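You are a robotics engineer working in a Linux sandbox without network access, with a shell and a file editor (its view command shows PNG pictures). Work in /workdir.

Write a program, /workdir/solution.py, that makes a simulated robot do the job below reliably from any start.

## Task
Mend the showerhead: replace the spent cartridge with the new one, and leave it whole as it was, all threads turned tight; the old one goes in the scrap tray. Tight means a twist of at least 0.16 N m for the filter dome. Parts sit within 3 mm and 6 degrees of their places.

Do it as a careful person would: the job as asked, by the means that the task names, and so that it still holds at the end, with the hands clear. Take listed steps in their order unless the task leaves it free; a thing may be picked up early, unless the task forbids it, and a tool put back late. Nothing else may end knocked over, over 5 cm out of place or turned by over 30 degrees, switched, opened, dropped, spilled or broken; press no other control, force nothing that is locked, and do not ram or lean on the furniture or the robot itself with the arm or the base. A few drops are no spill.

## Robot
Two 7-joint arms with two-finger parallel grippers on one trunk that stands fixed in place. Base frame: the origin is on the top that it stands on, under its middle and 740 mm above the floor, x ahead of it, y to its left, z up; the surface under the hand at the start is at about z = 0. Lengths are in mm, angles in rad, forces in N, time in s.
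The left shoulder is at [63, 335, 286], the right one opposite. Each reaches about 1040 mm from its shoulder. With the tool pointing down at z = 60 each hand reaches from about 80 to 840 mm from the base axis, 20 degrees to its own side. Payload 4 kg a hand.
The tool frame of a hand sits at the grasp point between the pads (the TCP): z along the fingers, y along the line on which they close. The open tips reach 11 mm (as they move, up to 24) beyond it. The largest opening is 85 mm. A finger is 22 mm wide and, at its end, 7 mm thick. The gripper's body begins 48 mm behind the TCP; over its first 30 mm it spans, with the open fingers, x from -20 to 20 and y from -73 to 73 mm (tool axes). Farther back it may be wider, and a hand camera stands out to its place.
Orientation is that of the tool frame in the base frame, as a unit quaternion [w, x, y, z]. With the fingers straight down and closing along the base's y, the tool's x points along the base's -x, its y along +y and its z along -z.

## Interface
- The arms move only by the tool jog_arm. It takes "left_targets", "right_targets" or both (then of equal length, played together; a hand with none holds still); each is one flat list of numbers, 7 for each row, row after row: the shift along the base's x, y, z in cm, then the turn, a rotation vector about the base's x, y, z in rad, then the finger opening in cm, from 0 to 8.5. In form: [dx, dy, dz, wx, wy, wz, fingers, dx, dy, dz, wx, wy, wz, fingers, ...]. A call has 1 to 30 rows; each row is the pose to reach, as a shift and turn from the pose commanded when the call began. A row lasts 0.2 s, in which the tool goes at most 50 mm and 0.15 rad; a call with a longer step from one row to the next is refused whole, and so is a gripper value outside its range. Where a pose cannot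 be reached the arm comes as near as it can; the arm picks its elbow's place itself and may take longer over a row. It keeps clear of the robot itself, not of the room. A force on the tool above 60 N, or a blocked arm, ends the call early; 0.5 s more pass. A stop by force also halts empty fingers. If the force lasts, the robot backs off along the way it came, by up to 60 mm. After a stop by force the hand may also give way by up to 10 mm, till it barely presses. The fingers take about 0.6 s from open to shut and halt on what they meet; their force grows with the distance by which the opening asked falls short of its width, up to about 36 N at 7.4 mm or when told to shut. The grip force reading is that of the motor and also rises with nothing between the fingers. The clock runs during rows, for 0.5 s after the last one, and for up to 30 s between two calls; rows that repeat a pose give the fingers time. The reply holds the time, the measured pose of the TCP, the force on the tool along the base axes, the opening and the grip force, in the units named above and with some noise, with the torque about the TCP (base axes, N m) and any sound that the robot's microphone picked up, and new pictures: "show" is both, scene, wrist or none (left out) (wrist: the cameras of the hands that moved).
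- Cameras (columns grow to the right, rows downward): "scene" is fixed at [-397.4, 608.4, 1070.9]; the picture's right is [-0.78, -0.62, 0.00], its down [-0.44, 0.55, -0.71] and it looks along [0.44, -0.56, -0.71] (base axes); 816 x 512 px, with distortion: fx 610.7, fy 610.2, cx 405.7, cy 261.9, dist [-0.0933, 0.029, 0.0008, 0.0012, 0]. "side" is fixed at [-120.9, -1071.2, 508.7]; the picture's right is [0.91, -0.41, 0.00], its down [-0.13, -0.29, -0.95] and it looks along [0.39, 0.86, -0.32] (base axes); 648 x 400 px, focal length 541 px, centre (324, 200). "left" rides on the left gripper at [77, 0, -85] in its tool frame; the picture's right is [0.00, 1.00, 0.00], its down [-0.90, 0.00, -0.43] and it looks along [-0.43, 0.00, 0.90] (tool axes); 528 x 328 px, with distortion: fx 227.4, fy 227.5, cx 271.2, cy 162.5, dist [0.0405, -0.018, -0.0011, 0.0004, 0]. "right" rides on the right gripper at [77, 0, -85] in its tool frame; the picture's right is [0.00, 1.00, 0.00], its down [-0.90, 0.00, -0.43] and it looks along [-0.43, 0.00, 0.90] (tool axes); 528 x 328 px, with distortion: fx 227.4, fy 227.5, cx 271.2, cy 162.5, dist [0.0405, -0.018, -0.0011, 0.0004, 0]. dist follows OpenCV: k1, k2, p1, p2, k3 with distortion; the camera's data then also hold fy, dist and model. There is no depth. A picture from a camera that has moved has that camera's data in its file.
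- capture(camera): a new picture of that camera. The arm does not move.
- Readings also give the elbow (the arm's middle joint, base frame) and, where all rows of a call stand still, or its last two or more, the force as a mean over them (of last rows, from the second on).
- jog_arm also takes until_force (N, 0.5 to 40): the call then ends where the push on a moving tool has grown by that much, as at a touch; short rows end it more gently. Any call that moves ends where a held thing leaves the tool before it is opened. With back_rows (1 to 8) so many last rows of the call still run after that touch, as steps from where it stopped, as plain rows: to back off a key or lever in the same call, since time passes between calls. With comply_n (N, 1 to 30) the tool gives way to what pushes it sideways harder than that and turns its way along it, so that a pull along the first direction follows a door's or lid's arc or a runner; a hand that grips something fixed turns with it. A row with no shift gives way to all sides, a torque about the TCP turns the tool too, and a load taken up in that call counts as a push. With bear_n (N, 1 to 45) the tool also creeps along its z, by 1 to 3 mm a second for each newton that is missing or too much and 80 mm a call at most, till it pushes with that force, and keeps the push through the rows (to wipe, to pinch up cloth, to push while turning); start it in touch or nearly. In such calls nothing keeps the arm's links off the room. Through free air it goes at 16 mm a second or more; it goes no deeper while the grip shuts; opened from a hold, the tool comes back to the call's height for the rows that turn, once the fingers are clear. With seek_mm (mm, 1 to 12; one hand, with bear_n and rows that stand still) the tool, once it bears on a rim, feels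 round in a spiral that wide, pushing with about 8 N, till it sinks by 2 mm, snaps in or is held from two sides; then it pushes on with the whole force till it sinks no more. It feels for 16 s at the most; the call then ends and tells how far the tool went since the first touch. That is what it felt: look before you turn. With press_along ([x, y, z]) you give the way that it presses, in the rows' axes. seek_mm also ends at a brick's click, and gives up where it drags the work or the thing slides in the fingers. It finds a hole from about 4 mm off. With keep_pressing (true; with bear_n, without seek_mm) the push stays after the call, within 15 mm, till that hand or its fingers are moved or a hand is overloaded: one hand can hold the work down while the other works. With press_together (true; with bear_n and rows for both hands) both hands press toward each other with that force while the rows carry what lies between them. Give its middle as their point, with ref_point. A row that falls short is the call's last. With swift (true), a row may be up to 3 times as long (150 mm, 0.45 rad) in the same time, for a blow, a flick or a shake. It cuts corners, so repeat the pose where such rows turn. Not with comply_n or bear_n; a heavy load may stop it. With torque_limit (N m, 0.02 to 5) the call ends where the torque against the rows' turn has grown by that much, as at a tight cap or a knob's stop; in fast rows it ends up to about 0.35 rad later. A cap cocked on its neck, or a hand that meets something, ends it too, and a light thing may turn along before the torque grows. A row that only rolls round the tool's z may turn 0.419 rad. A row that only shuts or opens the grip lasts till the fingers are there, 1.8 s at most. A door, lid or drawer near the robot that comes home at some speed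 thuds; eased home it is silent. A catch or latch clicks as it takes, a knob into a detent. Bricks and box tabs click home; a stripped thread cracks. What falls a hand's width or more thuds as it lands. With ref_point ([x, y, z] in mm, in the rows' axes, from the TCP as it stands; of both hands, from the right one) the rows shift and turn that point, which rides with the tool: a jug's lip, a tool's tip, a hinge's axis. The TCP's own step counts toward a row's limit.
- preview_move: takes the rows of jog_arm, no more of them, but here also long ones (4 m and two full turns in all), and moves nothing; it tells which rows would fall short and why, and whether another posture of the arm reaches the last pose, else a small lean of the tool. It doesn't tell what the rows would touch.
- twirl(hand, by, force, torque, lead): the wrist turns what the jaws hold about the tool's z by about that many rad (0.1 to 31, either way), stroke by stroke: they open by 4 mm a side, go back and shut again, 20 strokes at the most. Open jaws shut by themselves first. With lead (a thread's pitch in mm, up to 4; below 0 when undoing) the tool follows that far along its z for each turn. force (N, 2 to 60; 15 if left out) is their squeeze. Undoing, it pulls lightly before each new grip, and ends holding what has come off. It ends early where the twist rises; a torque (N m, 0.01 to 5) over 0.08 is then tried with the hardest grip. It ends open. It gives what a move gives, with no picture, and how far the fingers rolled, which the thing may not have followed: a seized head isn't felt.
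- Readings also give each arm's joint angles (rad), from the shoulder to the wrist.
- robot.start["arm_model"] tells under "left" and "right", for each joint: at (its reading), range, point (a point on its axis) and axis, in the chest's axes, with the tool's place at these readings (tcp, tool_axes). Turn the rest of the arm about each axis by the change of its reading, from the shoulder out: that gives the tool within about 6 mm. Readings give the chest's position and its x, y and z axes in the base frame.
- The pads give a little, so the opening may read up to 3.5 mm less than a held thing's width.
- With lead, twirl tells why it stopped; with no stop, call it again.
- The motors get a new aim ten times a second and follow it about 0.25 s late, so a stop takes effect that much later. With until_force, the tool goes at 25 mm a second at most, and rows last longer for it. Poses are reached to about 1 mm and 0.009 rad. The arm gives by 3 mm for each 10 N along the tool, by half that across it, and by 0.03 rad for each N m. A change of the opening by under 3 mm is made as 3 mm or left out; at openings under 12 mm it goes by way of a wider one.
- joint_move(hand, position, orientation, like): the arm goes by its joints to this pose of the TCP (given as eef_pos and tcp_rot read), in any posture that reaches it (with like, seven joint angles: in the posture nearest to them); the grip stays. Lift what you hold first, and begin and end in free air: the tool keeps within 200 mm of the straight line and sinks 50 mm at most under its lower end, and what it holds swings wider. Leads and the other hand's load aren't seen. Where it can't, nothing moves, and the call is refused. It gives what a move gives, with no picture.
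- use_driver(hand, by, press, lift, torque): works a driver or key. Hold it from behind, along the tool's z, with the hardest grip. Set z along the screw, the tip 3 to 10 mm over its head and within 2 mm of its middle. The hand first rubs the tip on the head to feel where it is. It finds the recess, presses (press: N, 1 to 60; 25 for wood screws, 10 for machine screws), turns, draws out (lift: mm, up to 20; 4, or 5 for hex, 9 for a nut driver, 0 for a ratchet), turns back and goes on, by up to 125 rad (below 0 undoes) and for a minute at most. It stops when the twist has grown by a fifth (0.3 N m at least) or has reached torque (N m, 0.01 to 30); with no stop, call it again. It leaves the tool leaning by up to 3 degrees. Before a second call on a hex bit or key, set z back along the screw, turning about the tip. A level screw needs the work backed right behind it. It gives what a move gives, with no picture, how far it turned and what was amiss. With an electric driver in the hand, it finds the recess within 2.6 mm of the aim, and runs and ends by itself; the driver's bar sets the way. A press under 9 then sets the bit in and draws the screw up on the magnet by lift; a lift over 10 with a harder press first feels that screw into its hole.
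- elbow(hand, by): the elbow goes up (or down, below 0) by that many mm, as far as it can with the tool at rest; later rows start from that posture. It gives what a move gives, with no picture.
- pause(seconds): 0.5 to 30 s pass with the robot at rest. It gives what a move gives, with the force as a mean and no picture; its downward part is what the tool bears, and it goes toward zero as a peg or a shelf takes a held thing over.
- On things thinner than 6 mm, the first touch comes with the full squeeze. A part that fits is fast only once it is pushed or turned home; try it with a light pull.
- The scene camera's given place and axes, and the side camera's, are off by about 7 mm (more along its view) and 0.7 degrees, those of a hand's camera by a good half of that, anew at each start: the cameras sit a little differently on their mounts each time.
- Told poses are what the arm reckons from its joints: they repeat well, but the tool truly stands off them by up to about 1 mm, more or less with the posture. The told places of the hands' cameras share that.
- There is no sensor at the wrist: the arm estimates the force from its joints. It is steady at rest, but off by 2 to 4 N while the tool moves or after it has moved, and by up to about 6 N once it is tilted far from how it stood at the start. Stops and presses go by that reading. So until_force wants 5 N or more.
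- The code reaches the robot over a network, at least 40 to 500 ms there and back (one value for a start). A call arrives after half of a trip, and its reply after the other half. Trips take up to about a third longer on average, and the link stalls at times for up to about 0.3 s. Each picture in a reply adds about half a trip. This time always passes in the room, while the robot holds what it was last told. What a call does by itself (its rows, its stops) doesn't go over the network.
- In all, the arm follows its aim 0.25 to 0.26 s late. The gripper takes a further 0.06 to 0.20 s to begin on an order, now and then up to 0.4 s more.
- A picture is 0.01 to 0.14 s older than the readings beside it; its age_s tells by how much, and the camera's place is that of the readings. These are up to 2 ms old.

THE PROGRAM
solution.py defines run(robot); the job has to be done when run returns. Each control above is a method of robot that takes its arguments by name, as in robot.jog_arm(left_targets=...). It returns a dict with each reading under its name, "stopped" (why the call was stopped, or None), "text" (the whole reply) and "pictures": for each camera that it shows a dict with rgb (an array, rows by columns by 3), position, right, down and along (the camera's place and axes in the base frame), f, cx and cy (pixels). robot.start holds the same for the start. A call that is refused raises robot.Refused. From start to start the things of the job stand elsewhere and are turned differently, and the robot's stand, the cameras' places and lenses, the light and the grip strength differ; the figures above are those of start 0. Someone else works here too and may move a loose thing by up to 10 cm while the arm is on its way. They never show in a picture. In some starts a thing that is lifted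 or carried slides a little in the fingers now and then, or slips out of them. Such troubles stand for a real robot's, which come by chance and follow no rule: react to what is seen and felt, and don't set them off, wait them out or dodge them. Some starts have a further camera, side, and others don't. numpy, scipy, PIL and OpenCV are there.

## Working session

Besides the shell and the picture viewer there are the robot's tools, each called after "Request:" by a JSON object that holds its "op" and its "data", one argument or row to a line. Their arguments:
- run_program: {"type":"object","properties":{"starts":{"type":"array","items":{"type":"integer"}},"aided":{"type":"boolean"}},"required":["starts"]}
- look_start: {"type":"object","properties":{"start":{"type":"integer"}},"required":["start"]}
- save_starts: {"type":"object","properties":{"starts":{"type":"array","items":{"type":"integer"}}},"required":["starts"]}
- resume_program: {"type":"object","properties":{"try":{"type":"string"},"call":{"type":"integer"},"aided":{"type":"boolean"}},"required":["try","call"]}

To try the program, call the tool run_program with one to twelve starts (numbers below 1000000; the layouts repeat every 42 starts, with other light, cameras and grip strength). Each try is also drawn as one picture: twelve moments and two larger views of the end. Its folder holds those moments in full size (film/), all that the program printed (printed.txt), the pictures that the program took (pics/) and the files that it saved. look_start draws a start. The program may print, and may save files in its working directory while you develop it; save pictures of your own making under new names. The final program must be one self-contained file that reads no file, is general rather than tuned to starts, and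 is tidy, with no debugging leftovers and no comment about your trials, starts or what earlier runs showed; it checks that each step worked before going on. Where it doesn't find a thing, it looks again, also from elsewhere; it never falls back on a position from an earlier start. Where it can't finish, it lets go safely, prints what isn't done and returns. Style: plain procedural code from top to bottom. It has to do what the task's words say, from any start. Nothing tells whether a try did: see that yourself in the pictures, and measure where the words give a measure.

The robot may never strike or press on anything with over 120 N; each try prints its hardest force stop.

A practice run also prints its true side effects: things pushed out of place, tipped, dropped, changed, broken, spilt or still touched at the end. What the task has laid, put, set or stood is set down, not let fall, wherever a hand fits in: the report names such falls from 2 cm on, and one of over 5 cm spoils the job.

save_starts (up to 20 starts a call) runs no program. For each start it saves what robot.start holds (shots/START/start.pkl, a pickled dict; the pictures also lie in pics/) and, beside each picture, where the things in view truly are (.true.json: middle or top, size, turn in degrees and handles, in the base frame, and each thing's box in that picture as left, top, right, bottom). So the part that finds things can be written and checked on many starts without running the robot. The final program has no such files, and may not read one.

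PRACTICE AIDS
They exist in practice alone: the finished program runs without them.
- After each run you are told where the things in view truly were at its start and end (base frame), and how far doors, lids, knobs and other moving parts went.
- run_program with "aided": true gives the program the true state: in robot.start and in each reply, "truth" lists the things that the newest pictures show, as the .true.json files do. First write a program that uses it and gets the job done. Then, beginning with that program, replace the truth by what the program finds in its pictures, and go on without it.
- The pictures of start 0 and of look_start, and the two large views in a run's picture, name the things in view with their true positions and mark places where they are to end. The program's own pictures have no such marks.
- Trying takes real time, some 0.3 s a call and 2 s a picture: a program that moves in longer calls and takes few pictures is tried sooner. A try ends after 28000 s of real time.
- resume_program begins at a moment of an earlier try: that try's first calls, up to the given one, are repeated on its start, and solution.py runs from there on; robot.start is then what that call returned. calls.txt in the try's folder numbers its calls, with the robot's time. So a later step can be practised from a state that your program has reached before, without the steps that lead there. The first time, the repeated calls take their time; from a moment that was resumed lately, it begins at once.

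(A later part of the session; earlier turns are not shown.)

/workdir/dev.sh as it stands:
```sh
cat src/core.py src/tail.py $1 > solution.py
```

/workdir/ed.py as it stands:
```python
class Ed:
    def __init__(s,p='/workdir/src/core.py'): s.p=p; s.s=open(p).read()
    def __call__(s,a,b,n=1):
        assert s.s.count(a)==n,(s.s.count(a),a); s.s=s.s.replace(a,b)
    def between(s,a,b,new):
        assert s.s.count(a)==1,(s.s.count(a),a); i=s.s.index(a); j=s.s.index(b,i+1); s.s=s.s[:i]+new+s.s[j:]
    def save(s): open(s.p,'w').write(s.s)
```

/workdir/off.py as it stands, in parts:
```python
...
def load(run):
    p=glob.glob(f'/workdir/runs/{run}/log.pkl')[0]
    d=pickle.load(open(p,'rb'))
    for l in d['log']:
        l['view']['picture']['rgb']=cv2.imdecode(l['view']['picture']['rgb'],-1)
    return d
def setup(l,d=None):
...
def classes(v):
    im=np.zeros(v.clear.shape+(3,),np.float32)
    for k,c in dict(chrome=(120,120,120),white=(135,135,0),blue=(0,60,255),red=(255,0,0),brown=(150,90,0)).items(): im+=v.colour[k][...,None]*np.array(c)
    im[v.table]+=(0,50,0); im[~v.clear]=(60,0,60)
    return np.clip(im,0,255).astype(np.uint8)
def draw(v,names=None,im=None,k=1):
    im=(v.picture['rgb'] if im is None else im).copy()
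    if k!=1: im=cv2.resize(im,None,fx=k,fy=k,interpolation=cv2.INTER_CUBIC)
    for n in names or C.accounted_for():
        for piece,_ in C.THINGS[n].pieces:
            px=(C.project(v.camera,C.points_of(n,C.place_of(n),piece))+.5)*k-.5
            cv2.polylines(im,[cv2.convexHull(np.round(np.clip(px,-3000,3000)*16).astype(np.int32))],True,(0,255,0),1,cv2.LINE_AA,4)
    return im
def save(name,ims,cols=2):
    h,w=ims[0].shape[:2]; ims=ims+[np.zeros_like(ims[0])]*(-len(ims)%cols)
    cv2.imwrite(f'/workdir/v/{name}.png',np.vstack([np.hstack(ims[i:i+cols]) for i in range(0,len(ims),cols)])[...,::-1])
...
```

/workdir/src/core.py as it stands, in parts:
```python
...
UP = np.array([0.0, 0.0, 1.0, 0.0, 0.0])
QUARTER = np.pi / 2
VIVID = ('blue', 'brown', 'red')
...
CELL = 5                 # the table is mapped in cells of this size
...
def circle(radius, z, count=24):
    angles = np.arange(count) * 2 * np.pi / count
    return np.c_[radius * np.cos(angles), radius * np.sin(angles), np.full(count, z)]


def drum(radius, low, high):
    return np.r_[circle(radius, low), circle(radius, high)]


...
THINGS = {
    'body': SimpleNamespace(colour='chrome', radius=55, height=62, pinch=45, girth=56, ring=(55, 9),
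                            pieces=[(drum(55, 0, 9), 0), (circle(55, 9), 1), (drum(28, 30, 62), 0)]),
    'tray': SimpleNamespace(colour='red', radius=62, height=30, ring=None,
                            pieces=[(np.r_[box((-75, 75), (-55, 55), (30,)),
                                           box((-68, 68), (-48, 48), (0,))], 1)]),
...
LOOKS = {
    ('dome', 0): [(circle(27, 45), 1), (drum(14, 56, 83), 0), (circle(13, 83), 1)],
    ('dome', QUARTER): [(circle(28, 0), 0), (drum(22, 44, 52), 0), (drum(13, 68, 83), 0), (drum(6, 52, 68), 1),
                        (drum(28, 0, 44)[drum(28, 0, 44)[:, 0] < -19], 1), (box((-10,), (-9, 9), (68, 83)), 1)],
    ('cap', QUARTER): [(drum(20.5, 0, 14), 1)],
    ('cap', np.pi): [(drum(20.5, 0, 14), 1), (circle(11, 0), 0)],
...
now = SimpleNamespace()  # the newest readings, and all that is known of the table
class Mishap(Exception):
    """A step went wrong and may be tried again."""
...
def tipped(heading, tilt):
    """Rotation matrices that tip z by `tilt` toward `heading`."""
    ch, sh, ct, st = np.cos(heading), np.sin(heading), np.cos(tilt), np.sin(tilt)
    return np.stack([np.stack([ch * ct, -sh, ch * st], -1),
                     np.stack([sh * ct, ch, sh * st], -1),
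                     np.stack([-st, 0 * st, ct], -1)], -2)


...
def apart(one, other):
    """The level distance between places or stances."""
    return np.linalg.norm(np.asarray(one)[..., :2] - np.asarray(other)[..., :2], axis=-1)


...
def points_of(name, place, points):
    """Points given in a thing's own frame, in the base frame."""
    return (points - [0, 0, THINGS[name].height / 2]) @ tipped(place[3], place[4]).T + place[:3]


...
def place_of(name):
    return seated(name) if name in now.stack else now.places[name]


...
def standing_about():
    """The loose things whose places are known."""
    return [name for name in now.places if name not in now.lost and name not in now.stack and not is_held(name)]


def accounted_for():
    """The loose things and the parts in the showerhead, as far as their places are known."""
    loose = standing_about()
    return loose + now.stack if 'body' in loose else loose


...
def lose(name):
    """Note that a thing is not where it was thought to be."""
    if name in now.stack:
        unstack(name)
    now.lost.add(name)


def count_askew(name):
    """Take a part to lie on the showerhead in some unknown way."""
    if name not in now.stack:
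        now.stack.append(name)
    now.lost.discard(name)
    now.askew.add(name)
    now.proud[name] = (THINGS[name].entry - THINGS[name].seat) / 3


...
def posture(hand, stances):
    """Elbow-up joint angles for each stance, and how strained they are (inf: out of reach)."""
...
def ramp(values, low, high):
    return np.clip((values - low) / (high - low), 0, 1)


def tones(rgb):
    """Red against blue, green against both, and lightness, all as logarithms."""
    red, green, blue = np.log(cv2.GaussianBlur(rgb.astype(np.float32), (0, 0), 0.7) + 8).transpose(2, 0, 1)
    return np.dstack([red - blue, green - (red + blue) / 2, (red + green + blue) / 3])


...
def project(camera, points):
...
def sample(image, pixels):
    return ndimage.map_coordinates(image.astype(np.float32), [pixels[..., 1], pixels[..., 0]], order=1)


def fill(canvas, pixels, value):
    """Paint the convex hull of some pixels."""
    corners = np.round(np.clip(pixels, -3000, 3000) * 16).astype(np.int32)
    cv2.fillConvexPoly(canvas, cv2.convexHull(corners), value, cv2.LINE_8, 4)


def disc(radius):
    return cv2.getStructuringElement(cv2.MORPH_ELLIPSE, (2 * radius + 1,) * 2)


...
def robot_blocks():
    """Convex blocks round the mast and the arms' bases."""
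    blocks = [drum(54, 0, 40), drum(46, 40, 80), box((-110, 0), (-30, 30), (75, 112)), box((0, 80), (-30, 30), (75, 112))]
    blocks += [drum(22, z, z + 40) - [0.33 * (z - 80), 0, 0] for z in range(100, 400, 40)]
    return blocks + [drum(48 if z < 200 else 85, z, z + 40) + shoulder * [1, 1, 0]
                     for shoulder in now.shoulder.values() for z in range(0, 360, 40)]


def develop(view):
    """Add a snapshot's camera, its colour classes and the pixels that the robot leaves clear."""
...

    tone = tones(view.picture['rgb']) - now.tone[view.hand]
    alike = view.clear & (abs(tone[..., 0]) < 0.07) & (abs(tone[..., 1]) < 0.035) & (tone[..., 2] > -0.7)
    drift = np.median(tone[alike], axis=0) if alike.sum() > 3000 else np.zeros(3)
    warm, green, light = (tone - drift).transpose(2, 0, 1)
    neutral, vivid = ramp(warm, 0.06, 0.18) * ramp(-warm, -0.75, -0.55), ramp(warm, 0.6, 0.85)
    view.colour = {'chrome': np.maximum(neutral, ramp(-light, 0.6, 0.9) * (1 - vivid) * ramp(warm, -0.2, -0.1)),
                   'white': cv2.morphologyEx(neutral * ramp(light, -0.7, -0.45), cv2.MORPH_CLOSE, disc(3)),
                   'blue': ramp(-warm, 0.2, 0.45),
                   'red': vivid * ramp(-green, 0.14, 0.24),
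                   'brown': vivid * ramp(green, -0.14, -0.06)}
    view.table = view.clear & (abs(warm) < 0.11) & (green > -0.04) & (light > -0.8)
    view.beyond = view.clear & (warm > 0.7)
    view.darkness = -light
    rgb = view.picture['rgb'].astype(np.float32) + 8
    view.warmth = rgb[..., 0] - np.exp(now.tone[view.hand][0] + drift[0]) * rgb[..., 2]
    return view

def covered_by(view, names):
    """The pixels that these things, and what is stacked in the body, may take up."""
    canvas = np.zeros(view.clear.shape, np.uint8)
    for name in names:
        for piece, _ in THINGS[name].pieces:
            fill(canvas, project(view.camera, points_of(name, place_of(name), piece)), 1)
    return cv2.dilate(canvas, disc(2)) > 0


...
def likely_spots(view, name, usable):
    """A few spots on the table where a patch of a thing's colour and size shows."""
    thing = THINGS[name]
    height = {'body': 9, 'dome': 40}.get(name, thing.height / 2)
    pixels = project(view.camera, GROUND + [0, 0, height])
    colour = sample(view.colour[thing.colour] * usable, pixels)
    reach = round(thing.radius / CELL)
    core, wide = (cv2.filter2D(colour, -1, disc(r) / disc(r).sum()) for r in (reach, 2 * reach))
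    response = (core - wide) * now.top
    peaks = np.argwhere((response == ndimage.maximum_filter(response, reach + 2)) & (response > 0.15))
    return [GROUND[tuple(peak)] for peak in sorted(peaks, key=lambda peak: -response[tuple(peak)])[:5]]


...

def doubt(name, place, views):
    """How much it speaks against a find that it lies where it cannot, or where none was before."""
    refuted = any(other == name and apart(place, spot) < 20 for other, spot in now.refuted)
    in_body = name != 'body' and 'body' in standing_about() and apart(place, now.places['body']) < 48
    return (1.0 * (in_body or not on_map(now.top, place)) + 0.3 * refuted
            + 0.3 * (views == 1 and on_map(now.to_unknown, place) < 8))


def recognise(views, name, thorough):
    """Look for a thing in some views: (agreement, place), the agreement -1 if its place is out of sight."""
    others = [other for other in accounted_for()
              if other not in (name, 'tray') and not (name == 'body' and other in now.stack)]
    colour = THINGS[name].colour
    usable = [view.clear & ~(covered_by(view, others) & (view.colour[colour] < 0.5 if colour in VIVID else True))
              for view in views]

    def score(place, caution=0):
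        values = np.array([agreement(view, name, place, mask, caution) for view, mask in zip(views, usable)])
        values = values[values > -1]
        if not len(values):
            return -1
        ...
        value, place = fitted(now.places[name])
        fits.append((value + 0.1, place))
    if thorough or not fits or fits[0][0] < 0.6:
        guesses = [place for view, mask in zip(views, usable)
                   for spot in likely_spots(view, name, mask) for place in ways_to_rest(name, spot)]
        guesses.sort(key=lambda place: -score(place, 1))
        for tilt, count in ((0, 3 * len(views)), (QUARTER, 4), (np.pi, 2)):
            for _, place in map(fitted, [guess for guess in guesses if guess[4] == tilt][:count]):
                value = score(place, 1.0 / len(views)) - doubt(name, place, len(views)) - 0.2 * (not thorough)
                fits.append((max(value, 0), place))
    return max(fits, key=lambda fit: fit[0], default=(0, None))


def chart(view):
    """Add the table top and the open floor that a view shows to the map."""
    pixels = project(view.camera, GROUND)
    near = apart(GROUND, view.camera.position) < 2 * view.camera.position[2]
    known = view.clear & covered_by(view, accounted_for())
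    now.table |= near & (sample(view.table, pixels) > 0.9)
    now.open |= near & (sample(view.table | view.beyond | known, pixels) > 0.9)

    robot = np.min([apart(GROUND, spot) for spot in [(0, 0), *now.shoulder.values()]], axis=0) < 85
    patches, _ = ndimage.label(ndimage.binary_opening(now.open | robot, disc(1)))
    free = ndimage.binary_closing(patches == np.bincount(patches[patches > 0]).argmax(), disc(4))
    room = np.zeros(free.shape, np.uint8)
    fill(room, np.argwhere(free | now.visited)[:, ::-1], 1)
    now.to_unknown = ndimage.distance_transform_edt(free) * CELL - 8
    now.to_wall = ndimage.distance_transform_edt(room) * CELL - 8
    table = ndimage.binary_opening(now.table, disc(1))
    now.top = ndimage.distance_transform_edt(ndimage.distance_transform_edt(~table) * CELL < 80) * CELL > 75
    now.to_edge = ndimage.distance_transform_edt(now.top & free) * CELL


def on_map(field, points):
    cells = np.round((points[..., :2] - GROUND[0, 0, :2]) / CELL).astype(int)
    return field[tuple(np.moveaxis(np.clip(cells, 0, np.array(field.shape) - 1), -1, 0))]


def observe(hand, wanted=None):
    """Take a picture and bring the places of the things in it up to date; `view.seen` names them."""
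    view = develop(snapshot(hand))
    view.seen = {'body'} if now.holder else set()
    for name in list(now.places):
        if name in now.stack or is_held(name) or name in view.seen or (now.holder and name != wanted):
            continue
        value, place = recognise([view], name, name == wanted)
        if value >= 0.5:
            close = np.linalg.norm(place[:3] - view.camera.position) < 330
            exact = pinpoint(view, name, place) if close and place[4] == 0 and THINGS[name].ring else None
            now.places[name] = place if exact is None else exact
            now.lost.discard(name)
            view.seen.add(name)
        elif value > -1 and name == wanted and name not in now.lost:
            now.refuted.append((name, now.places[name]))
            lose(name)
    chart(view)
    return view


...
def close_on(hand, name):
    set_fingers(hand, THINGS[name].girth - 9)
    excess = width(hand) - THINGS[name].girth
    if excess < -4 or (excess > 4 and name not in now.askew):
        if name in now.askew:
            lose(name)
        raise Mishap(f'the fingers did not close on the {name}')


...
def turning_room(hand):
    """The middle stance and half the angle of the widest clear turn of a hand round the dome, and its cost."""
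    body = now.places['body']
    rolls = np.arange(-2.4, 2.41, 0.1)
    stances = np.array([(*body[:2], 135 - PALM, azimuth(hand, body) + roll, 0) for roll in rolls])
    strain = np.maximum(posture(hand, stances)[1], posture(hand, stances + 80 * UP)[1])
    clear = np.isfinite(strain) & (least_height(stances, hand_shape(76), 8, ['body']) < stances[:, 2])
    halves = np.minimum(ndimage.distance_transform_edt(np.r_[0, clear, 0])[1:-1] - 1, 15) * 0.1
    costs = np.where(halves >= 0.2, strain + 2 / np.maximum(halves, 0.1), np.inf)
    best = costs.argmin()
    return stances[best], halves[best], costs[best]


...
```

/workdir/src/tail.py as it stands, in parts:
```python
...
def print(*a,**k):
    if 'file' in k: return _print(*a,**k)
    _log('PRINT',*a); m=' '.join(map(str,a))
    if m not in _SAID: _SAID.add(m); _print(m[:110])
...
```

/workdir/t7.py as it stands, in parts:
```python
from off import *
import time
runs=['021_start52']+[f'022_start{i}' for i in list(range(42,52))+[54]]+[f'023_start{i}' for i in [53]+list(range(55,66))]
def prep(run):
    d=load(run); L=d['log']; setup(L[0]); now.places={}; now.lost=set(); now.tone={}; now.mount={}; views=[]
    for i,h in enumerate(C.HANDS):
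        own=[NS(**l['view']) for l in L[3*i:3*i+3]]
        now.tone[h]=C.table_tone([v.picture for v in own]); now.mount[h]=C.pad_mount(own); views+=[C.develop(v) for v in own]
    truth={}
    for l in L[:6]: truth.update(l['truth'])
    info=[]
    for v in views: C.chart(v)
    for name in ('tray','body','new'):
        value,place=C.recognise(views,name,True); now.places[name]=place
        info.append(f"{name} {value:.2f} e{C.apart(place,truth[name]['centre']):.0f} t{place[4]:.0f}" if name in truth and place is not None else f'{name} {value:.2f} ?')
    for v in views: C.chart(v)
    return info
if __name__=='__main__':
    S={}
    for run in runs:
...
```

```bash
cd /workdir && cat > t23.py <<'E'
from off import *
res=pickle.load(open('t22.pkl','rb'))
mode=sys.argv[1]; name=sys.argv[2]
if mode=='miss': sel=[(r[0],r[1],r[3][0]) for r in res if r[2]==name and r[3] is not None and r[3][2] and r[3][0][2]>0 and round(r[3][1]/90)==int(sys.argv[3]) and not (r[4]>=0.5 and C.apart(r[5],r[3][0])<15)]
else: sel=[(r[0],r[1],r[5]) for r in sorted(res,key=lambda r:-r[4]) if r[2]==name and r[4]>=0.5 and (r[3] is None or C.apart(r[5],r[3][0])>=15)]
n=int(sys.argv[4]) if len(sys.argv)>4 else 15
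if mode=='miss': sel=sel[::max(1,len(sel)//n)]
sel=sel[:n]; ims=[]; cache={}
for run,i,p in sel:
    if run not in cache: cache={run:load(run)}
    d=cache[run]; v=setup(d['log'][i],d); C.develop(v)
    c=np.clip(C.project(v.camera,p[:3]).astype(int),0,[527,327]); R=40 if name=='cap' else 60
    if mode!='miss':
        now.places[name]=p; v2=draw(v,[name])
    else: v2=v.picture['rgb']
    ims+=[cv2.resize(np.pad(x,((R,R),(R,R),(0,0)))[c[1]:c[1]+2*R,c[0]:c[0]+2*R],(160,160)) for x in (v2,classes(v))]
    print(run[-7:],i,p.round(1),'unk',round(C.on_map(now.to_unknown,p)),[round(r[4],2) for r in res if r[:3]==(run,i,name)])
save('a',ims,8)
E
python t23.py miss cap 0 16
```

```text
start71 42 [388. 301.   7.] unk 178 [0]
start77 32 [300. -69.   7.] unk 114 [np.float64(0.35)]
start79 32 [ 219. -351.    7.] unk 169 [0]
start80 23 [  40. -169.    7.] unk 193 [0]
start89 23 [ -62. -144.    7.] unk 317 [0]
start89 34 [ -62. -144.    7.] unk 317 [0]
start90 31 [  60. -170.    7.] unk 341 [np.float64(0.31)]
start90 38 [351. -93.   7.] unk 71 [0]
start92 23 [ 317. -325.    7.] unk 121 [0]
start92 43 [210.  48.   7.] unk 119 [0]
start92 46 [210.  48.   7.] unk 119 [0]
start92 52 [210.  48.   7.] unk 119 [0]
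start92 61 [210.  48.   7.] unk 119 [0]
start92 70 [210.  48.   7.] unk 119 [np.float64(0.49)]
start94 38 [ 122. -156.    7.] unk 300 [0]
start95 24 [-96. 293.   7.] unk 129 [0]
```

View /workdir/v/a.png

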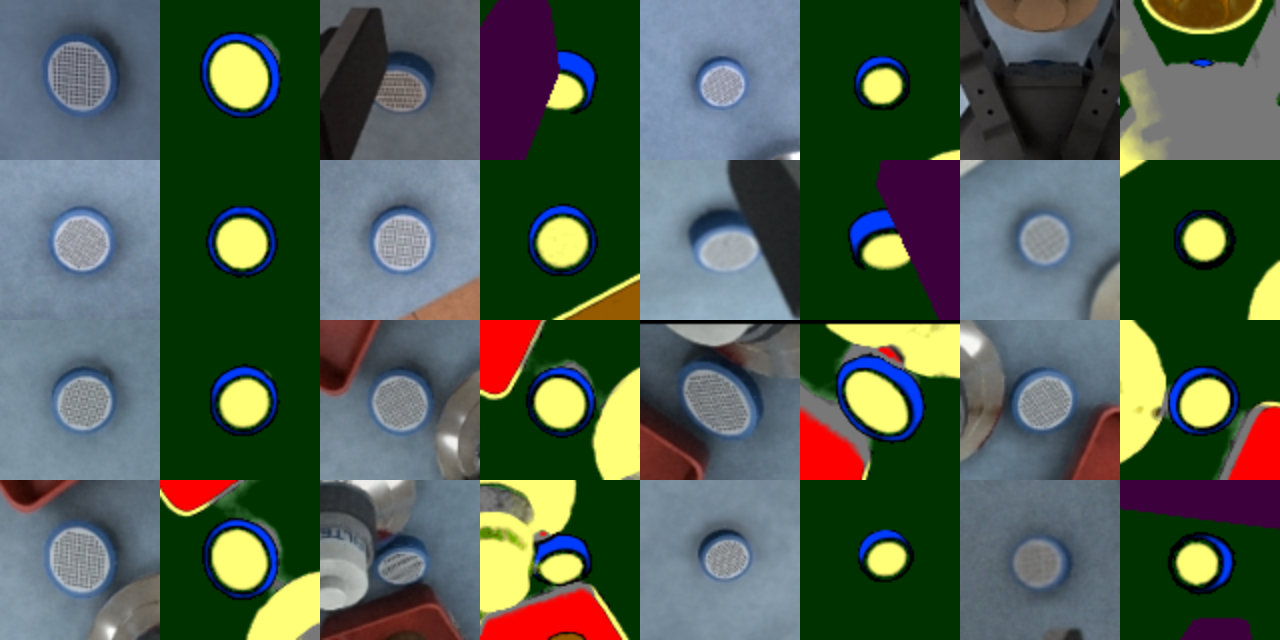

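```bash
cd /workdir && python t23.py false dome 0 24
```

```text
start71 33 [ 45.  166.5  41.5   0.    0. ] unk 243 [np.float64(0.74)]
tart121 35 [ 124.5 -108.7   28.     2.     1.6] unk 187 [np.float64(0.73)]
start73 28 [ 256.  -323.    41.5    0.     0. ] unk 53 [np.float64(0.67)]
start90 45 [360.1  90.8  28.    0.5   1.6] unk 144 [np.float64(0.61)]
start89 158 [ 75.  -63.   41.5   0.    0. ] unk 452 [np.float64(0.6)]
start94 185 [ 320.5 -678.    28.     2.9    1.6] unk 74 [np.float64(0.59)]
start90 87 [269.  583.   28.    3.4   1.6] unk 231 [np.float64(0.59)]
start89 106 [ 307.  -284.7   28.     1.7    1.6] unk 297 [np.float64(0.59)]
start71 51 [ 256.  -169.8   28.    -1.9    1.6] unk 130 [np.float64(0.58)]
start90 84 [ 78.2 564.5  28.    2.3   1.6] unk 357 [np.float64(0.57)]
start87 180 [ -45.3 -289.5   28.    -2.5    1.6] unk 22 [np.float64(0.57)]
start92 19 [  39.  -173.5   28.     3.3    1.6] unk 204 [np.float64(0.57)]
start89 22 [251.   89.   28.    1.1   1.6] unk 352 [np.float64(0.56)]
start87 110 [ 257.3 -768.    28.    -0.5    1.6] unk 157 [np.float64(0.55)]
start92 17 [  45.4 -158.2   28.     2.7    1.6] unk 220 [np.float64(0.55)]
start81 24 [275.2 293.2  28.   -2.    1.6] unk 201 [np.float64(0.55)]
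start89 183 [ 73.5 -40.5  28.    1.6   1.6] unk 452 [np.float64(0.55)]
start86 56 [182.7 232.   28.    2.7   1.6] unk 355 [np.float64(0.55)]
start87 185 [ -55.5 -292.8   28.    -2.5    1.6] unk 12 [np.float64(0.54)]
start86 44 [-162.   231.3   28.     2.7    1.6] unk 12 [np.float64(0.54)]
start94 195 [ 484.3 -259.    28.    -0.5    1.6] unk 65 [np.float64(0.54)]
start87 172 [ -44.  -280.8   28.    -2.4    1.6] unk 22 [np.float64(0.54)]
start83 35 [ 199.  -110.    28.     2.8    1.6] unk 122 [np.float64(0.54)]
start90 86 [ 351.2 -377.3   28.    -0.9    1.6] unk 19 [np.float64(0.54)]
```

View /workdir/v/a.png

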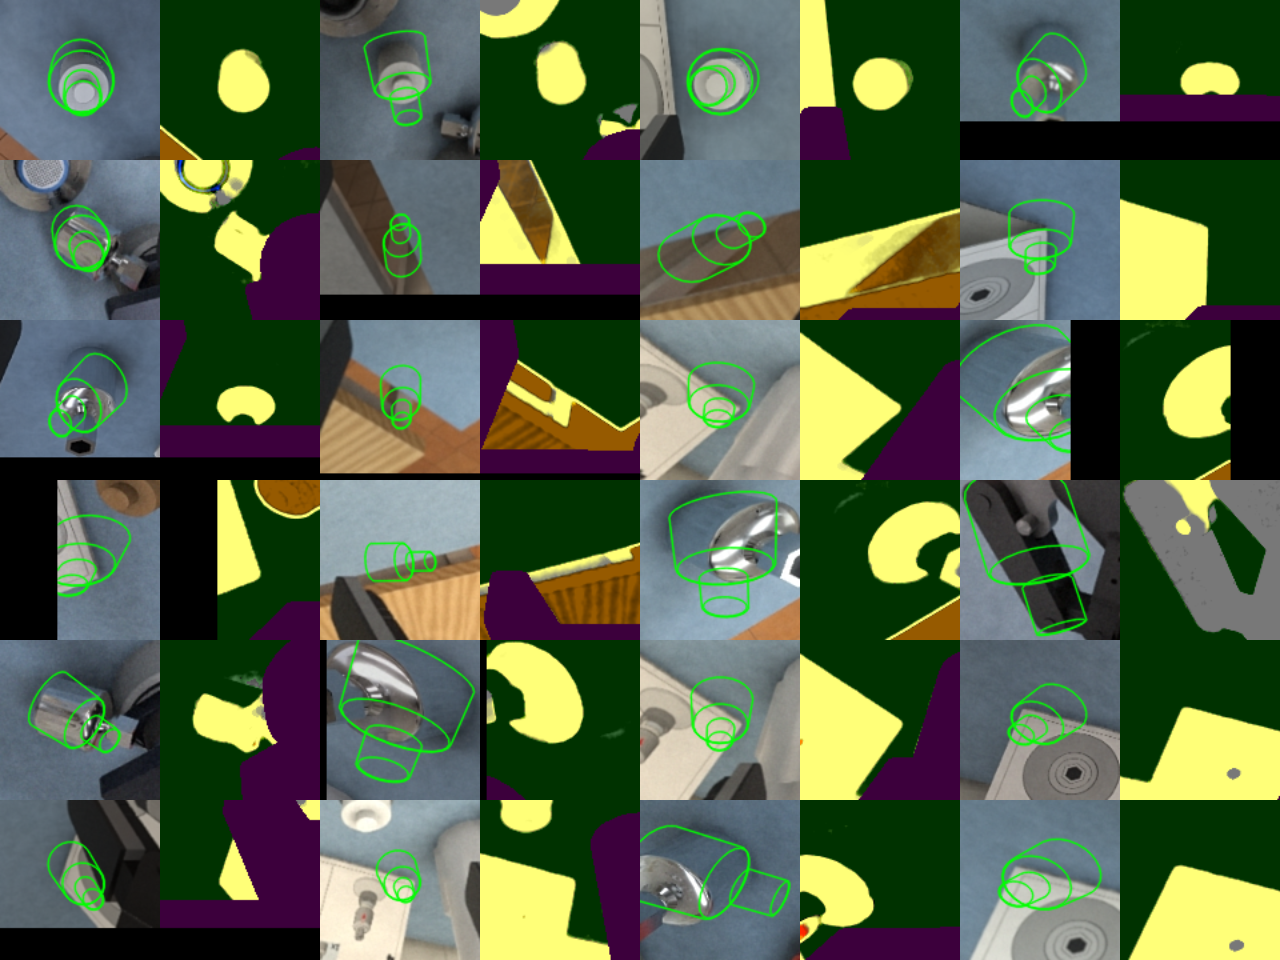

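```bash
cd /workdir && cp src/core.py src/core_v4.py && cat > p1.py <<'E'
from ed import Ed
rep=Ed()
rep('''def covered_by(view, names):
    """The pixels that these things, and what is stacked in the body, may take up."""
    canvas = np.zeros(view.clear.shape, np.uint8)
    for name in names:
        for piece, _ in THINGS[name].pieces:
            fill(canvas, project(view.camera, points_of(name, place_of(name), piece)), 1)
''','''def covered_by(view, places):
    """The pixels that things may take up at these places."""
    canvas = np.zeros(view.clear.shape, np.uint8)
    for name, place in places.items():
        for piece, _ in THINGS[name].pieces:
            fill(canvas, project(view.camera, points_of(name, place, piece)), 1)
''')
rep('''    colour = sample(view.colour[thing.colour] * usable, pixels)
    reach = round(thing.radius / CELL)
''','''    colour = view.colour[thing.colour] * usable
    if name == 'cap':
        colour = cv2.dilate(colour, disc(4))  # from above, its colour is only a thin rim
    colour = sample(colour, pixels)
    reach = round(thing.radius / CELL)
''')
rep('''def doubt(name, place, views):
    """How much it speaks against a find that it lies where it cannot, or where none was before."""
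    refuted = any(other == name and apart(place, spot) < 20 for other, spot in now.refuted)
    in_body = name != 'body' and 'body' in standing_about() and apart(place, now.places['body']) < 48
    return (1.0 * (in_body or not on_map(now.top, place)) + 0.3 * refuted
            + 0.3 * (views == 1 and on_map(now.to_unknown, place) < 8))
''','''def sprawls(view, name, place, usable):
    """Whether the patch of colour under a find reaches far beyond it, as at the corner of something large."""
    patches, _ = ndimage.label(usable & (view.colour[THINGS[name].colour] > 0.5))
    outline = covered_by(view, {name: place})
    patch = patches == np.bincount(patches[outline & (patches > 0)], minlength=1).argmax()
    return (patch & ~outline).sum() > 1.5 * outline.sum()


def doubt(name, place, views, usable):
    """How much it speaks against a find that it lies where it cannot, or where something else was before."""
    refuted = any(other == name and apart(place, spot) < 20 for other, spot in now.refuted)
    in_body = name != 'body' and 'body' in standing_about() and apart(place, now.places['body']) < 48
    unsure = len(views) == 1 and (on_map(now.to_unknown, place) < 8 or sprawls(views[0], name, place, usable[0]))
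    return 1.0 * (in_body or not on_map(now.top, place)) + 0.3 * refuted + 0.3 * unsure
''')
rep('''    others = [other for other in accounted_for()
              if other not in (name, 'tray') and not (name == 'body' and other in now.stack)]
''','''    others = {other: place_of(other) for other in accounted_for()
              if other not in (name, 'tray') and not (name == 'body' and other in now.stack)}
''')
rep("doubt(name, place, len(views))","doubt(name, place, views, usable)")
rep('''    known = view.clear & covered_by(view, accounted_for())
''','''    upright = {name: place_of(name) for name in accounted_for() if place_of(name)[4] == 0}
    known = view.clear & covered_by(view, upright)
''')
rep("posture(hand, stances + 80 * UP)[1])\n    clear","posture(hand, stances + 90 * UP)[1])\n    clear")
rep('''        if name in now.askew:
            lose(name)
        raise Mishap(f'the fingers did not close''','''        if name in now.askew or name not in now.stack:
            refute(name)
        raise Mishap(f'the fingers did not close''')
rep('''def count_askew(name):''','''def refute(name):
    """Lose a thing, and be wary of finding it at the same place again."""
    now.refuted.append((name, place_of(name)))
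    lose(name)


def count_askew(name):''')
rep('''            now.refuted.append((name, now.places[name]))
            lose(name)
''','''            refute(name)
''')
rep.save()
E
python p1.py && time python t22.py cap,dome,new,spent 026,028
```

```text
cap {(0, 'far', 'obl'): '1/2', (0, 'mid', 'obl'): '44/57', (0, 'mid', 'steep'): '5/21', (0, 'near', 'obl'): '29/29', (0, 'near', 'steep'): '9/12', (1, 'far', 'obl'): '1/1', (1, 'mid', 'obl'): '11/19', (1, 'mid', 'steep'): '2/5', (1, 'near', 'obl'): '7/12', (1, 'near', 'steep'): '15/21', (2, 'mid', 'obl'): '5/5', (2, 'near', 'obl'): '1/1', (2, 'near', 'steep'): '4/4'}
  false 0
dome {(0, 'far', 'obl'): '3/3', (0, 'mid', 'obl'): '59/73', (0, 'mid', 'steep'): '15/16', (0, 'near', 'obl'): '19/36', (0, 'near', 'steep'): '42/42', (1, 'far', 'obl'): '0/1', (1, 'mid', 'obl'): '6/19', (1, 'mid', 'steep'): '3/12', (1, 'near', 'obl'): '2/9', (1, 'near', 'steep'): '3/13'}
  false 37
    ('start47', 45, np.float64(0.54), [252.0, 118.2, 28.0, -1.4, 1.6], [179.0, -230.0, 42.0])
    ('start71', 33, np.float64(0.74), [45.0, 166.5, 41.5, 0.0, 0.0], [259.0, -149.0, 42.0])
    ('start71', 39, np.float64(0.51), [386.8, -67.0, 28.0, -1.6, 1.6], [259.0, -149.0, 42.0])
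    ('start71', 51, np.float64(0.58), [256.0, -169.8, 28.0, -1.9, 1.6], [259.0, -149.0, 42.0])
    ('start73', 28, np.float64(0.67), [256.0, -323.0, 41.5, 0.0, 0.0], [361.0, 29.0, 42.0])
    ('start76', 31, np.float64(0.52), [207.0, -27.0, 28.0, -1.6, 1.6], [201.0, -10.0, 42.0])
    ('start83', 20, np.float64(0.52), [230.8, -95.9, 28.0, 1.0, 1.6], [220.0, -110.0, 42.0])
    ('start83', 35, np.float64(0.54), [199.0, -110.0, 28.0, 2.8, 1.6], [220.0, -110.0, 42.0])
    ('start83', 36, np.float64(0.53), [234.6, -100.2, 28.0, 1.1, 1.6], [220.0, -110.0, 42.0])
    ('tart121', 20, np.float64(0.5), [312.1, -203.2, 28.0, -0.1, 1.6], [62.0, -112.0, 28.0])
    ('tart121', 35, np.float64(0.73), [124.5, -108.7, 28.0, 2.0, 1.6], [24.0, -73.0, 28.0])
    ('start86', 56, np.float64(0.55), [182.7, 232.0, 28.0, 2.7, 1.6], [200.0, 230.0, 42.0])
new {(0, 'far', 'obl'): '1/6', (0, 'mid', 'obl'): '42/56', (0, 'mid', 'steep'): '7/7', (0, 'near', 'obl'): '45/88', (0, 'near', 'steep'): '18/20', (1, 'mid', 'obl'): '1/2'}
  false 17
    ('start47', 6, np.float64(0.53), [11.0, -179.4, 20.5, 2.2, 1.6], [41.0, -173.0, 33.0])
    ('start47', 8, np.float64(0.51), [13.5, -196.9, 20.5, 2.2, 1.6], [41.0, -173.0, 33.0])
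    ('start47', 10, np.float64(0.51), [14.0, -180.9, 20.5, 2.1, 1.6], [41.0, -173.0, 33.0])
    ('start47', 17, np.float64(0.51), [26.8, -180.5, 33.0, 0.0, 0.0], [41.0, -173.0, 33.0])
    ('start47', 25, np.float64(0.52), [10.5, -171.4, 20.5, 1.9, 1.6], [41.0, -173.0, 33.0])
    ('start47', 33, np.float64(0.57), [26.4, -180.0, 20.5, -2.8, 1.6], [41.0, -173.0, 33.0])
    ('start71', 9, np.float64(0.59), [38.0, -160.1, 20.5, -2.3, 1.6], [50.0, -151.0, 33.0])
    ('start71', 34, np.float64(0.53), [30.2, 170.0, 20.5, 2.8, 1.6], [44.0, 163.0, 33.0])
    ('start79', 59, np.float64(0.7), [196.0, -35.7, 20.5, 2.3, 1.6], [210.0, -52.0, 33.0])
    ('start88', 16, np.float64(0.61), [62.5, -190.6, 20.5, -0.4, 1.6], [169.0, -219.0, 33.0])
    ('start89', 6, np.float64(0.53), [14.0, -181.5, 20.5, -1.2, 1.6], [41.0, -173.0, 33.0])
    ('start89', 8, np.float64(0.53), [15.8, -203.2, 20.5, -0.9, 1.6], [41.0, -173.0, 33.0])
spent {(0, 'far', 'obl'): '13/22', (0, 'mid', 'obl'): '113/131', (0, 'mid', 'steep'): '34/34', (0, 'near', 'obl'): '15/20', (0, 'near', 'steep'): '59/62', (1, 'mid', 'obl'): '1/1', (1, 'near', 'steep'): '3/3'}
  false 6
    ('tart121', 58, np.float64(0.51), [127.5, 171.8, 24.5, 0.2, 1.6], [110.0, 168.0, 37.0])
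    ('start86', 79, np.float64(0.75), [112.0, -151.5, 24.5, 3.0, 1.6], [129.0, -155.0, 37.0])
    ('start87', 118, np.float64(0.64), [254.8, -329.1, 24.5, -1.3, 1.6], [248.0, -312.0, 37.0])
    ('start88', 55, np.float64(0.55), [171.8, 170.5, 24.5, 1.9, 1.6], [177.0, 153.0, 37.0])
    ('start91', 58, np.float64(0.63), [297.8, 495.4, 24.5, -1.9, 1.6], [295.0, 476.0, 37.0])
    ('start91', 78, np.float64(0.52), [292.0, 507.0, 24.5, 1.6, 1.6], [295.0, 476.0, 37.0])
real	3m30.928s
user	5m59.353s
sys	0m9.836s
```

```bash
cd /workdir && cat > t24.py <<'E'
from off import *
res=pickle.load(open('t22.pkl','rb'))
sel=[(r[0],r[1],r[3]) for r in res if r[2]=='cap' and r[3] is not None and r[3][2] and r[3][0][2]>0]
items=[]; cache={}
for run,i,t in sel:
    if run not in cache: cache={run:load(run)}
    items.append((run,i,t,cache[run]['log'][i],{'maps':cache[run]['maps']}))
pickle.dump(items,open('caps.pkl','wb'))
E
python t24.py; cat > t25.py <<'E'
from off import *
import collections
items=pickle.load(open('caps.pkl','rb'))
def blue(v,lo,hi,grow):
    tone = C.tones(v.picture['rgb']) - now.tone[v.hand]
    alike = v.clear & (abs(tone[..., 0]) < 0.07) & (abs(tone[..., 1]) < 0.035) & (tone[..., 2] > -0.7)
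    warm=(tone-(np.median(tone[alike], axis=0) if alike.sum() > 3000 else 0))[...,0]
    b=C.ramp(-warm,lo,hi).astype(np.float32)
    return cv2.dilate(b,C.disc(grow)) if grow else b
for lo,hi,grow in eval(sys.argv[1]):
    st=collections.defaultdict(list); wrong=0
    for run,i,t,l,d in items:
        v=setup(l,d); C.develop(v); now.lost.add('cap'); now.refuted=[]
        v.colour['blue']=blue(v,lo,hi,grow)
        val,pl=C.recognise([v],'cap',True)
        k=round(t[1]/90); hit=val>=0.5 and C.apart(pl,t[0])<15
        wrong+= bool(val>=0.5 and (not hit or round(pl[4]/C.QUARTER)!=k))
        el=C.apart(t[0],v.camera.position)/v.camera.position[2]
        st[(k,'steep' if el<0.5 else 'obl')].append((hit,val))
    print(lo,hi,grow,'wrong',wrong,{k:f'{sum(h for h,_ in x)}/{len(x)} {np.median([s for _,s in x]):.2f}' for k,x in sorted(st.items())})
E
(python t25.py "[(0.2,0.45,0),(0.1,0.3,0),(0.08,0.22,0)]" & python t25.py "[(0.2,0.45,1),(0.12,0.3,1),(0.15,0.35,1)]"; wait)
```

```text
0.2 0.45 0 wrong 6 {(0, 'obl'): '74/88 0.67', (0, 'steep'): '14/33 0.49', (1, 'obl'): '19/32 0.54', (1, 'steep'): '17/26 0.57', (2, 'obl'): '6/6 0.74', (2, 'steep'): '4/4 0.77'}
0.1 0.3 0 wrong 8 {(0, 'obl'): '81/88 0.82', (0, 'steep'): '29/33 0.78', (1, 'obl'): '20/32 0.57', (1, 'steep'): '21/26 0.62', (2, 'obl'): '6/6 0.84', (2, 'steep'): '4/4 0.85'}
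0.08 0.22 0 wrong 10 {(0, 'obl'): '82/88 0.86', (0, 'steep'): '31/33 0.83', (1, 'obl'): '20/32 0.58', (1, 'steep'): '20/26 0.61', (2, 'obl'): '6/6 0.90', (2, 'steep'): '4/4 0.84'}
0.2 0.45 1 wrong 8 {(0, 'obl'): '81/88 0.78', (0, 'steep'): '25/33 0.61', (1, 'obl'): '20/32 0.58', (1, 'steep'): '21/26 0.62', (2, 'obl'): '6/6 0.85', (2, 'steep'): '4/4 0.80'}
0.12 0.3 1 wrong 10 {(0, 'obl'): '82/88 0.81', (0, 'steep'): '29/33 0.73', (1, 'obl'): '21/32 0.56', (1, 'steep'): '17/26 0.59', (2, 'obl'): '6/6 0.87', (2, 'steep'): '4/4 0.76'}
0.15 0.35 1 wrong 10 {(0, 'obl'): '82/88 0.82', (0, 'steep'): '29/33 0.71', (1, 'obl'): '21/32 0.60', (1, 'steep'): '21/26 0.60', (2, 'obl'): '6/6 0.88', (2, 'steep'): '4/4 0.80'}
```

```bash
cd /workdir && sed -i "s/'blue': ramp(-warm, 0.2, 0.45)/'blue': ramp(-warm, 0.1, 0.3)/" src/core.py && cat > t26.py <<'E'
from off import *
items=pickle.load(open('caps.pkl','rb')); ims=[]
for run,i,t,l,d in items:
    v=setup(l,d); C.develop(v); now.lost.add('cap'); now.refuted=[]
    val,pl=C.recognise([v],'cap',True)
    k=round(t[1]/90); hit=val>=0.5 and C.apart(pl,t[0])<15
    if (val>=0.5 and (not hit or round(pl[4]/C.QUARTER)!=k)) or (k==1 and not hit and len(ims)<40):
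        print(run[-7:],i,t[:2],round(val,2),pl)
        c=np.clip(C.project(v.camera,t[0]).astype(int),0,[527,327]); R=40
        if pl is not None: now.places['cap']=pl
        ims+=[cv2.resize(np.pad(x,((R,R),(R,R),(0,0)))[c[1]:c[1]+2*R,c[0]:c[0]+2*R],(160,160)) for x in (draw(v,['cap']),classes(v))]
save('a',ims,8)
E
python t26.py
```

```text
start87 40 (array([ 163., -198.,    7.]), 180) 0.84 [ 162.25 -199.25    7.      0.      0.  ]
start87 41 (array([ 163., -198.,    7.]), 180) 0.84 [ 162.75 -199.25    7.      0.      0.  ]
start87 44 (array([ 163., -198.,    7.]), 180) 0.85 [ 163.  -198.5    7.     0.     0. ]
start87 51 (array([ 298., -147.,   21.]), 90) 0.4 [ 300.5  -147.5    20.5     3.83    1.57]
start87 88 (array([ 127., -312.,   21.]), 90) 0.44 [ 125.75 -311.9    20.5     0.36    1.57]
start87 89 (array([ 127., -312.,   21.]), 90) 0.47 [ 126.5  -311.25   20.5     0.38    1.57]
start87 96 (array([ 129., -316.,   21.]), 90) 0.28 [ 130.5  -331.     20.5     3.39    1.57]
start87 99 (array([ 129., -316.,   21.]), 90) 0.45 [ 129.6  -314.     20.5     0.37    1.57]
start87 107 (array([ 129., -316.,   21.]), 90) 0.35 [ 129.6  -316.     20.5     0.3     1.57]
start87 119 (array([ 129., -316.,   21.]), 90) 0.43 [ 128.5  -315.9    20.5     0.36    1.57]
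start87 132 (array([ 129., -316.,   21.]), 90) 0.44 [ 129.25 -317.     20.5     0.38    1.57]
start87 137 (array([ 129., -316.,   21.]), 90) 0.44 [ 128.1  -316.25   20.5     0.4     1.57]
start87 138 (array([ 129., -316.,   21.]), 90) 0.46 [ 128.1  -315.5    20.5     0.43    1.57]
start87 141 (array([ 129., -316.,   21.]), 90) 0.46 [ 131.1  -314.     20.5     0.16    1.57]
start87 143 (array([ 129., -316.,   21.]), 90) 0.43 [ 127.35 -315.5    20.5     0.41    1.57]
start87 163 (array([ 129., -316.,   21.]), 90) 0.39 [ 127.75 -315.5    20.5     3.55    1.57]
start87 178 (array([ 129., -316.,   21.]), 90) 0.49 [ 128.1  -316.25   20.5     0.37    1.57]
start87 179 (array([ 129., -316.,   21.]), 90) 0.46 [ 130.   -313.65   20.5     0.39    1.57]
start94 43 (array([167.,  85.,   7.]), 180) 0.82 [171.    74.9   20.5   -0.95   1.57]
start94 45 (array([167.,  85.,   7.]), 180) 0.87 [164.75  84.     7.     0.     0.  ]
start94 48 (array([167.,  85.,   7.]), 180) 0.84 [164.    84.75   7.     0.     0.  ]
start94 51 (array([167.,  85.,   7.]), 180) 0.86 [163.75  83.75   7.     0.     0.  ]
start94 54 (array([167.,  85.,   7.]), 180) 0.65 [163.25  85.25   7.     0.     0.  ]
```

View /workdir/v/a.png

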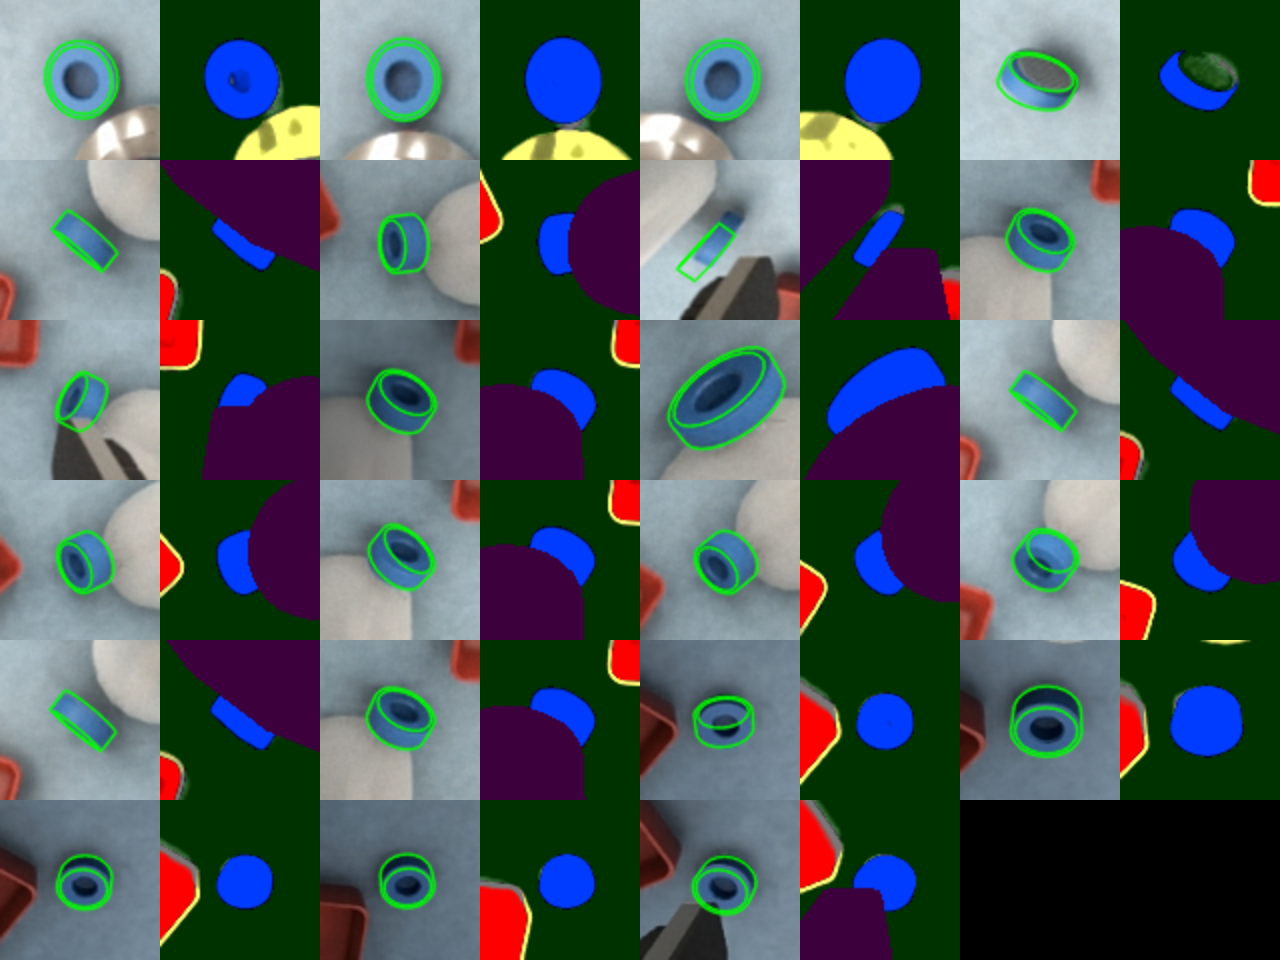

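```bash
cd /workdir && cat > p2.py <<'E'
from ed import Ed
rep=Ed()
rep('''                           slide=14, ring=(17.5, 14), pieces=[(drum(20.5, 0, 14), 1), (circle(18, 14), 0)]),''',
'''                           slide=14, ring=(17.5, 14), pieces=[(drum(20.5, 0, 14), 1)]),''')
rep('''    ('cap', QUARTER): [(drum(20.5, 0, 14), 1)],
    ('cap', np.pi): [(drum(20.5, 0, 14), 1), (circle(11, 0), 0)],
}
''','''}
STRAINER = [(circle(18, 14), 0), (circle(14, 14), 2)]  # the cap's top face; 2 marks where the colour must not show
''')
rep('''    outlines = [(project(view.camera, points_of(name, place, piece)), shows)
                for piece, shows in LOOKS.get((name, place[4]), thing.pieces)]
''','''    look = LOOKS.get((name, place[4]), thing.pieces)
    if name == 'cap' and (view.camera.position - place[:3]) @ tipped(place[3], place[4])[:, 2] > thing.height / 2:
        look = look + STRAINER
    outlines = [(project(view.camera, points_of(name, place, piece)), shows) for piece, shows in look]
''')
rep('''    within, around = usable & (inside > 0), usable & (wider > whole)
    if within.sum() < max(0.5 * inside.sum(), 12) or around.sum() < 12:
        return -1
    unseen = 1 - in_frame * usable[wider > 0].mean()
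    return max(float(colour[within].mean() - colour[around].mean() - caution * unseen), -0.9)
''','''    within, around, amiss = usable & (inside == 1), usable & (wider > whole), usable & (inside == 2)
    if within.sum() < max(0.5 * (inside == 1).sum(), 12) or around.sum() < 12:
        return -1
    against = colour[around].mean() + colour[amiss].sum() / (amiss.sum() + 5)
    unseen = 1 - in_frame * usable[wider > 0].mean()
    return max(float(colour[within].mean() - against - caution * unseen), -0.9)
''')
rep('''        fill(hidden, project(view.camera, position + block @ axes.T), 1)
    for block in robot_blocks():''','''        fill(hidden, project(view.camera, position + block @ axes.T), 1)
    view.past_hand = cv2.dilate(hidden, disc(4)) == 0
    for block in robot_blocks():''')
rep('''    usable = [view.clear & ~(covered_by(view, others) & (view.colour[colour] < 0.5 if colour in VIVID else True))
              for view in views]
''','''    usable = [view.clear & ~covered_by(view, others) | view.past_hand & (view.colour[colour] > 0.5) & (colour in VIVID)
              for view in views]
''')
rep.save()
E
python p2.py && python t26.py && python t25.py "[(0.1,0.3,0)]"
```

```text
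start87 51 (array([ 298., -147.,   21.]), 90) 0.4 [ 300.5  -147.5    20.5     0.69    1.57]
start87 96 (array([ 129., -316.,   21.]), 90) 0.28 [ 130.5  -331.     20.5     0.25    1.57]
start87 107 (array([ 129., -316.,   21.]), 90) 0.4 [ 129.15 -316.     20.5    -2.84    1.57]
start87 143 (array([ 129., -316.,   21.]), 90) 0.51 [ 119.25 -318.75    7.      0.      3.14]
start87 166 (array([ 129., -316.,   21.]), 90) 0.53 [ 124.25 -326.25    7.      0.      3.14]
start87 176 (array([ 129., -316.,   21.]), 90) 0.46 [ 122.   -323.5     7.      0.      3.14]
start94 61 (array([  59., -155.,   21.]), 90) 0.41 [  20. -173.    7.    0.    0.]
start94 68 (array([  57., -149.,   21.]), 90) 0.38 [  60.5  -156.     20.5    -1.7     1.57]
0.1 0.3 0 wrong 2 {(0, 'obl'): '81/88 0.82', (0, 'steep'): '30/33 0.78', (1, 'obl'): '28/32 0.71', (1, 'steep'): '24/26 0.72', (2, 'obl'): '6/6 0.86', (2, 'steep'): '4/4 0.80'}
```

```bash
cd /workdir
sh dev.sh && python t7.py 2>&1 | tail -8
```

```text
023_start58 | tray 1.04 e2 t0 | body 0.96 e1 t0 | new 0.82 e2 t0
023_start59 | tray 1.06 e1 t0 | body 0.92 e2 t0 | new 0.91 e2 t0
023_start60 | tray 0.83 e1 t0 | body 0.86 e1 t0 | new 0.62 e1 t0
023_start61 | tray 1.01 e1 t0 | body 0.85 e2 t0 | new 0.89 e2 t0
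023_start62 | tray 0.98 e1 t0 | body 1.00 e1 t0 | new 0.88 e1 t0
023_start63 | tray 0.93 e2 t0 | body 0.92 e2 t0 | new 0.83 e3 t0
023_start64 | tray 0.96 e2 t0 | body 0.91 e2 t0 | new 0.81 e1 t0
023_start65 | tray 1.00 e2 t0 | body 0.79 e5 t0 | new 0.70 e5 t0
```

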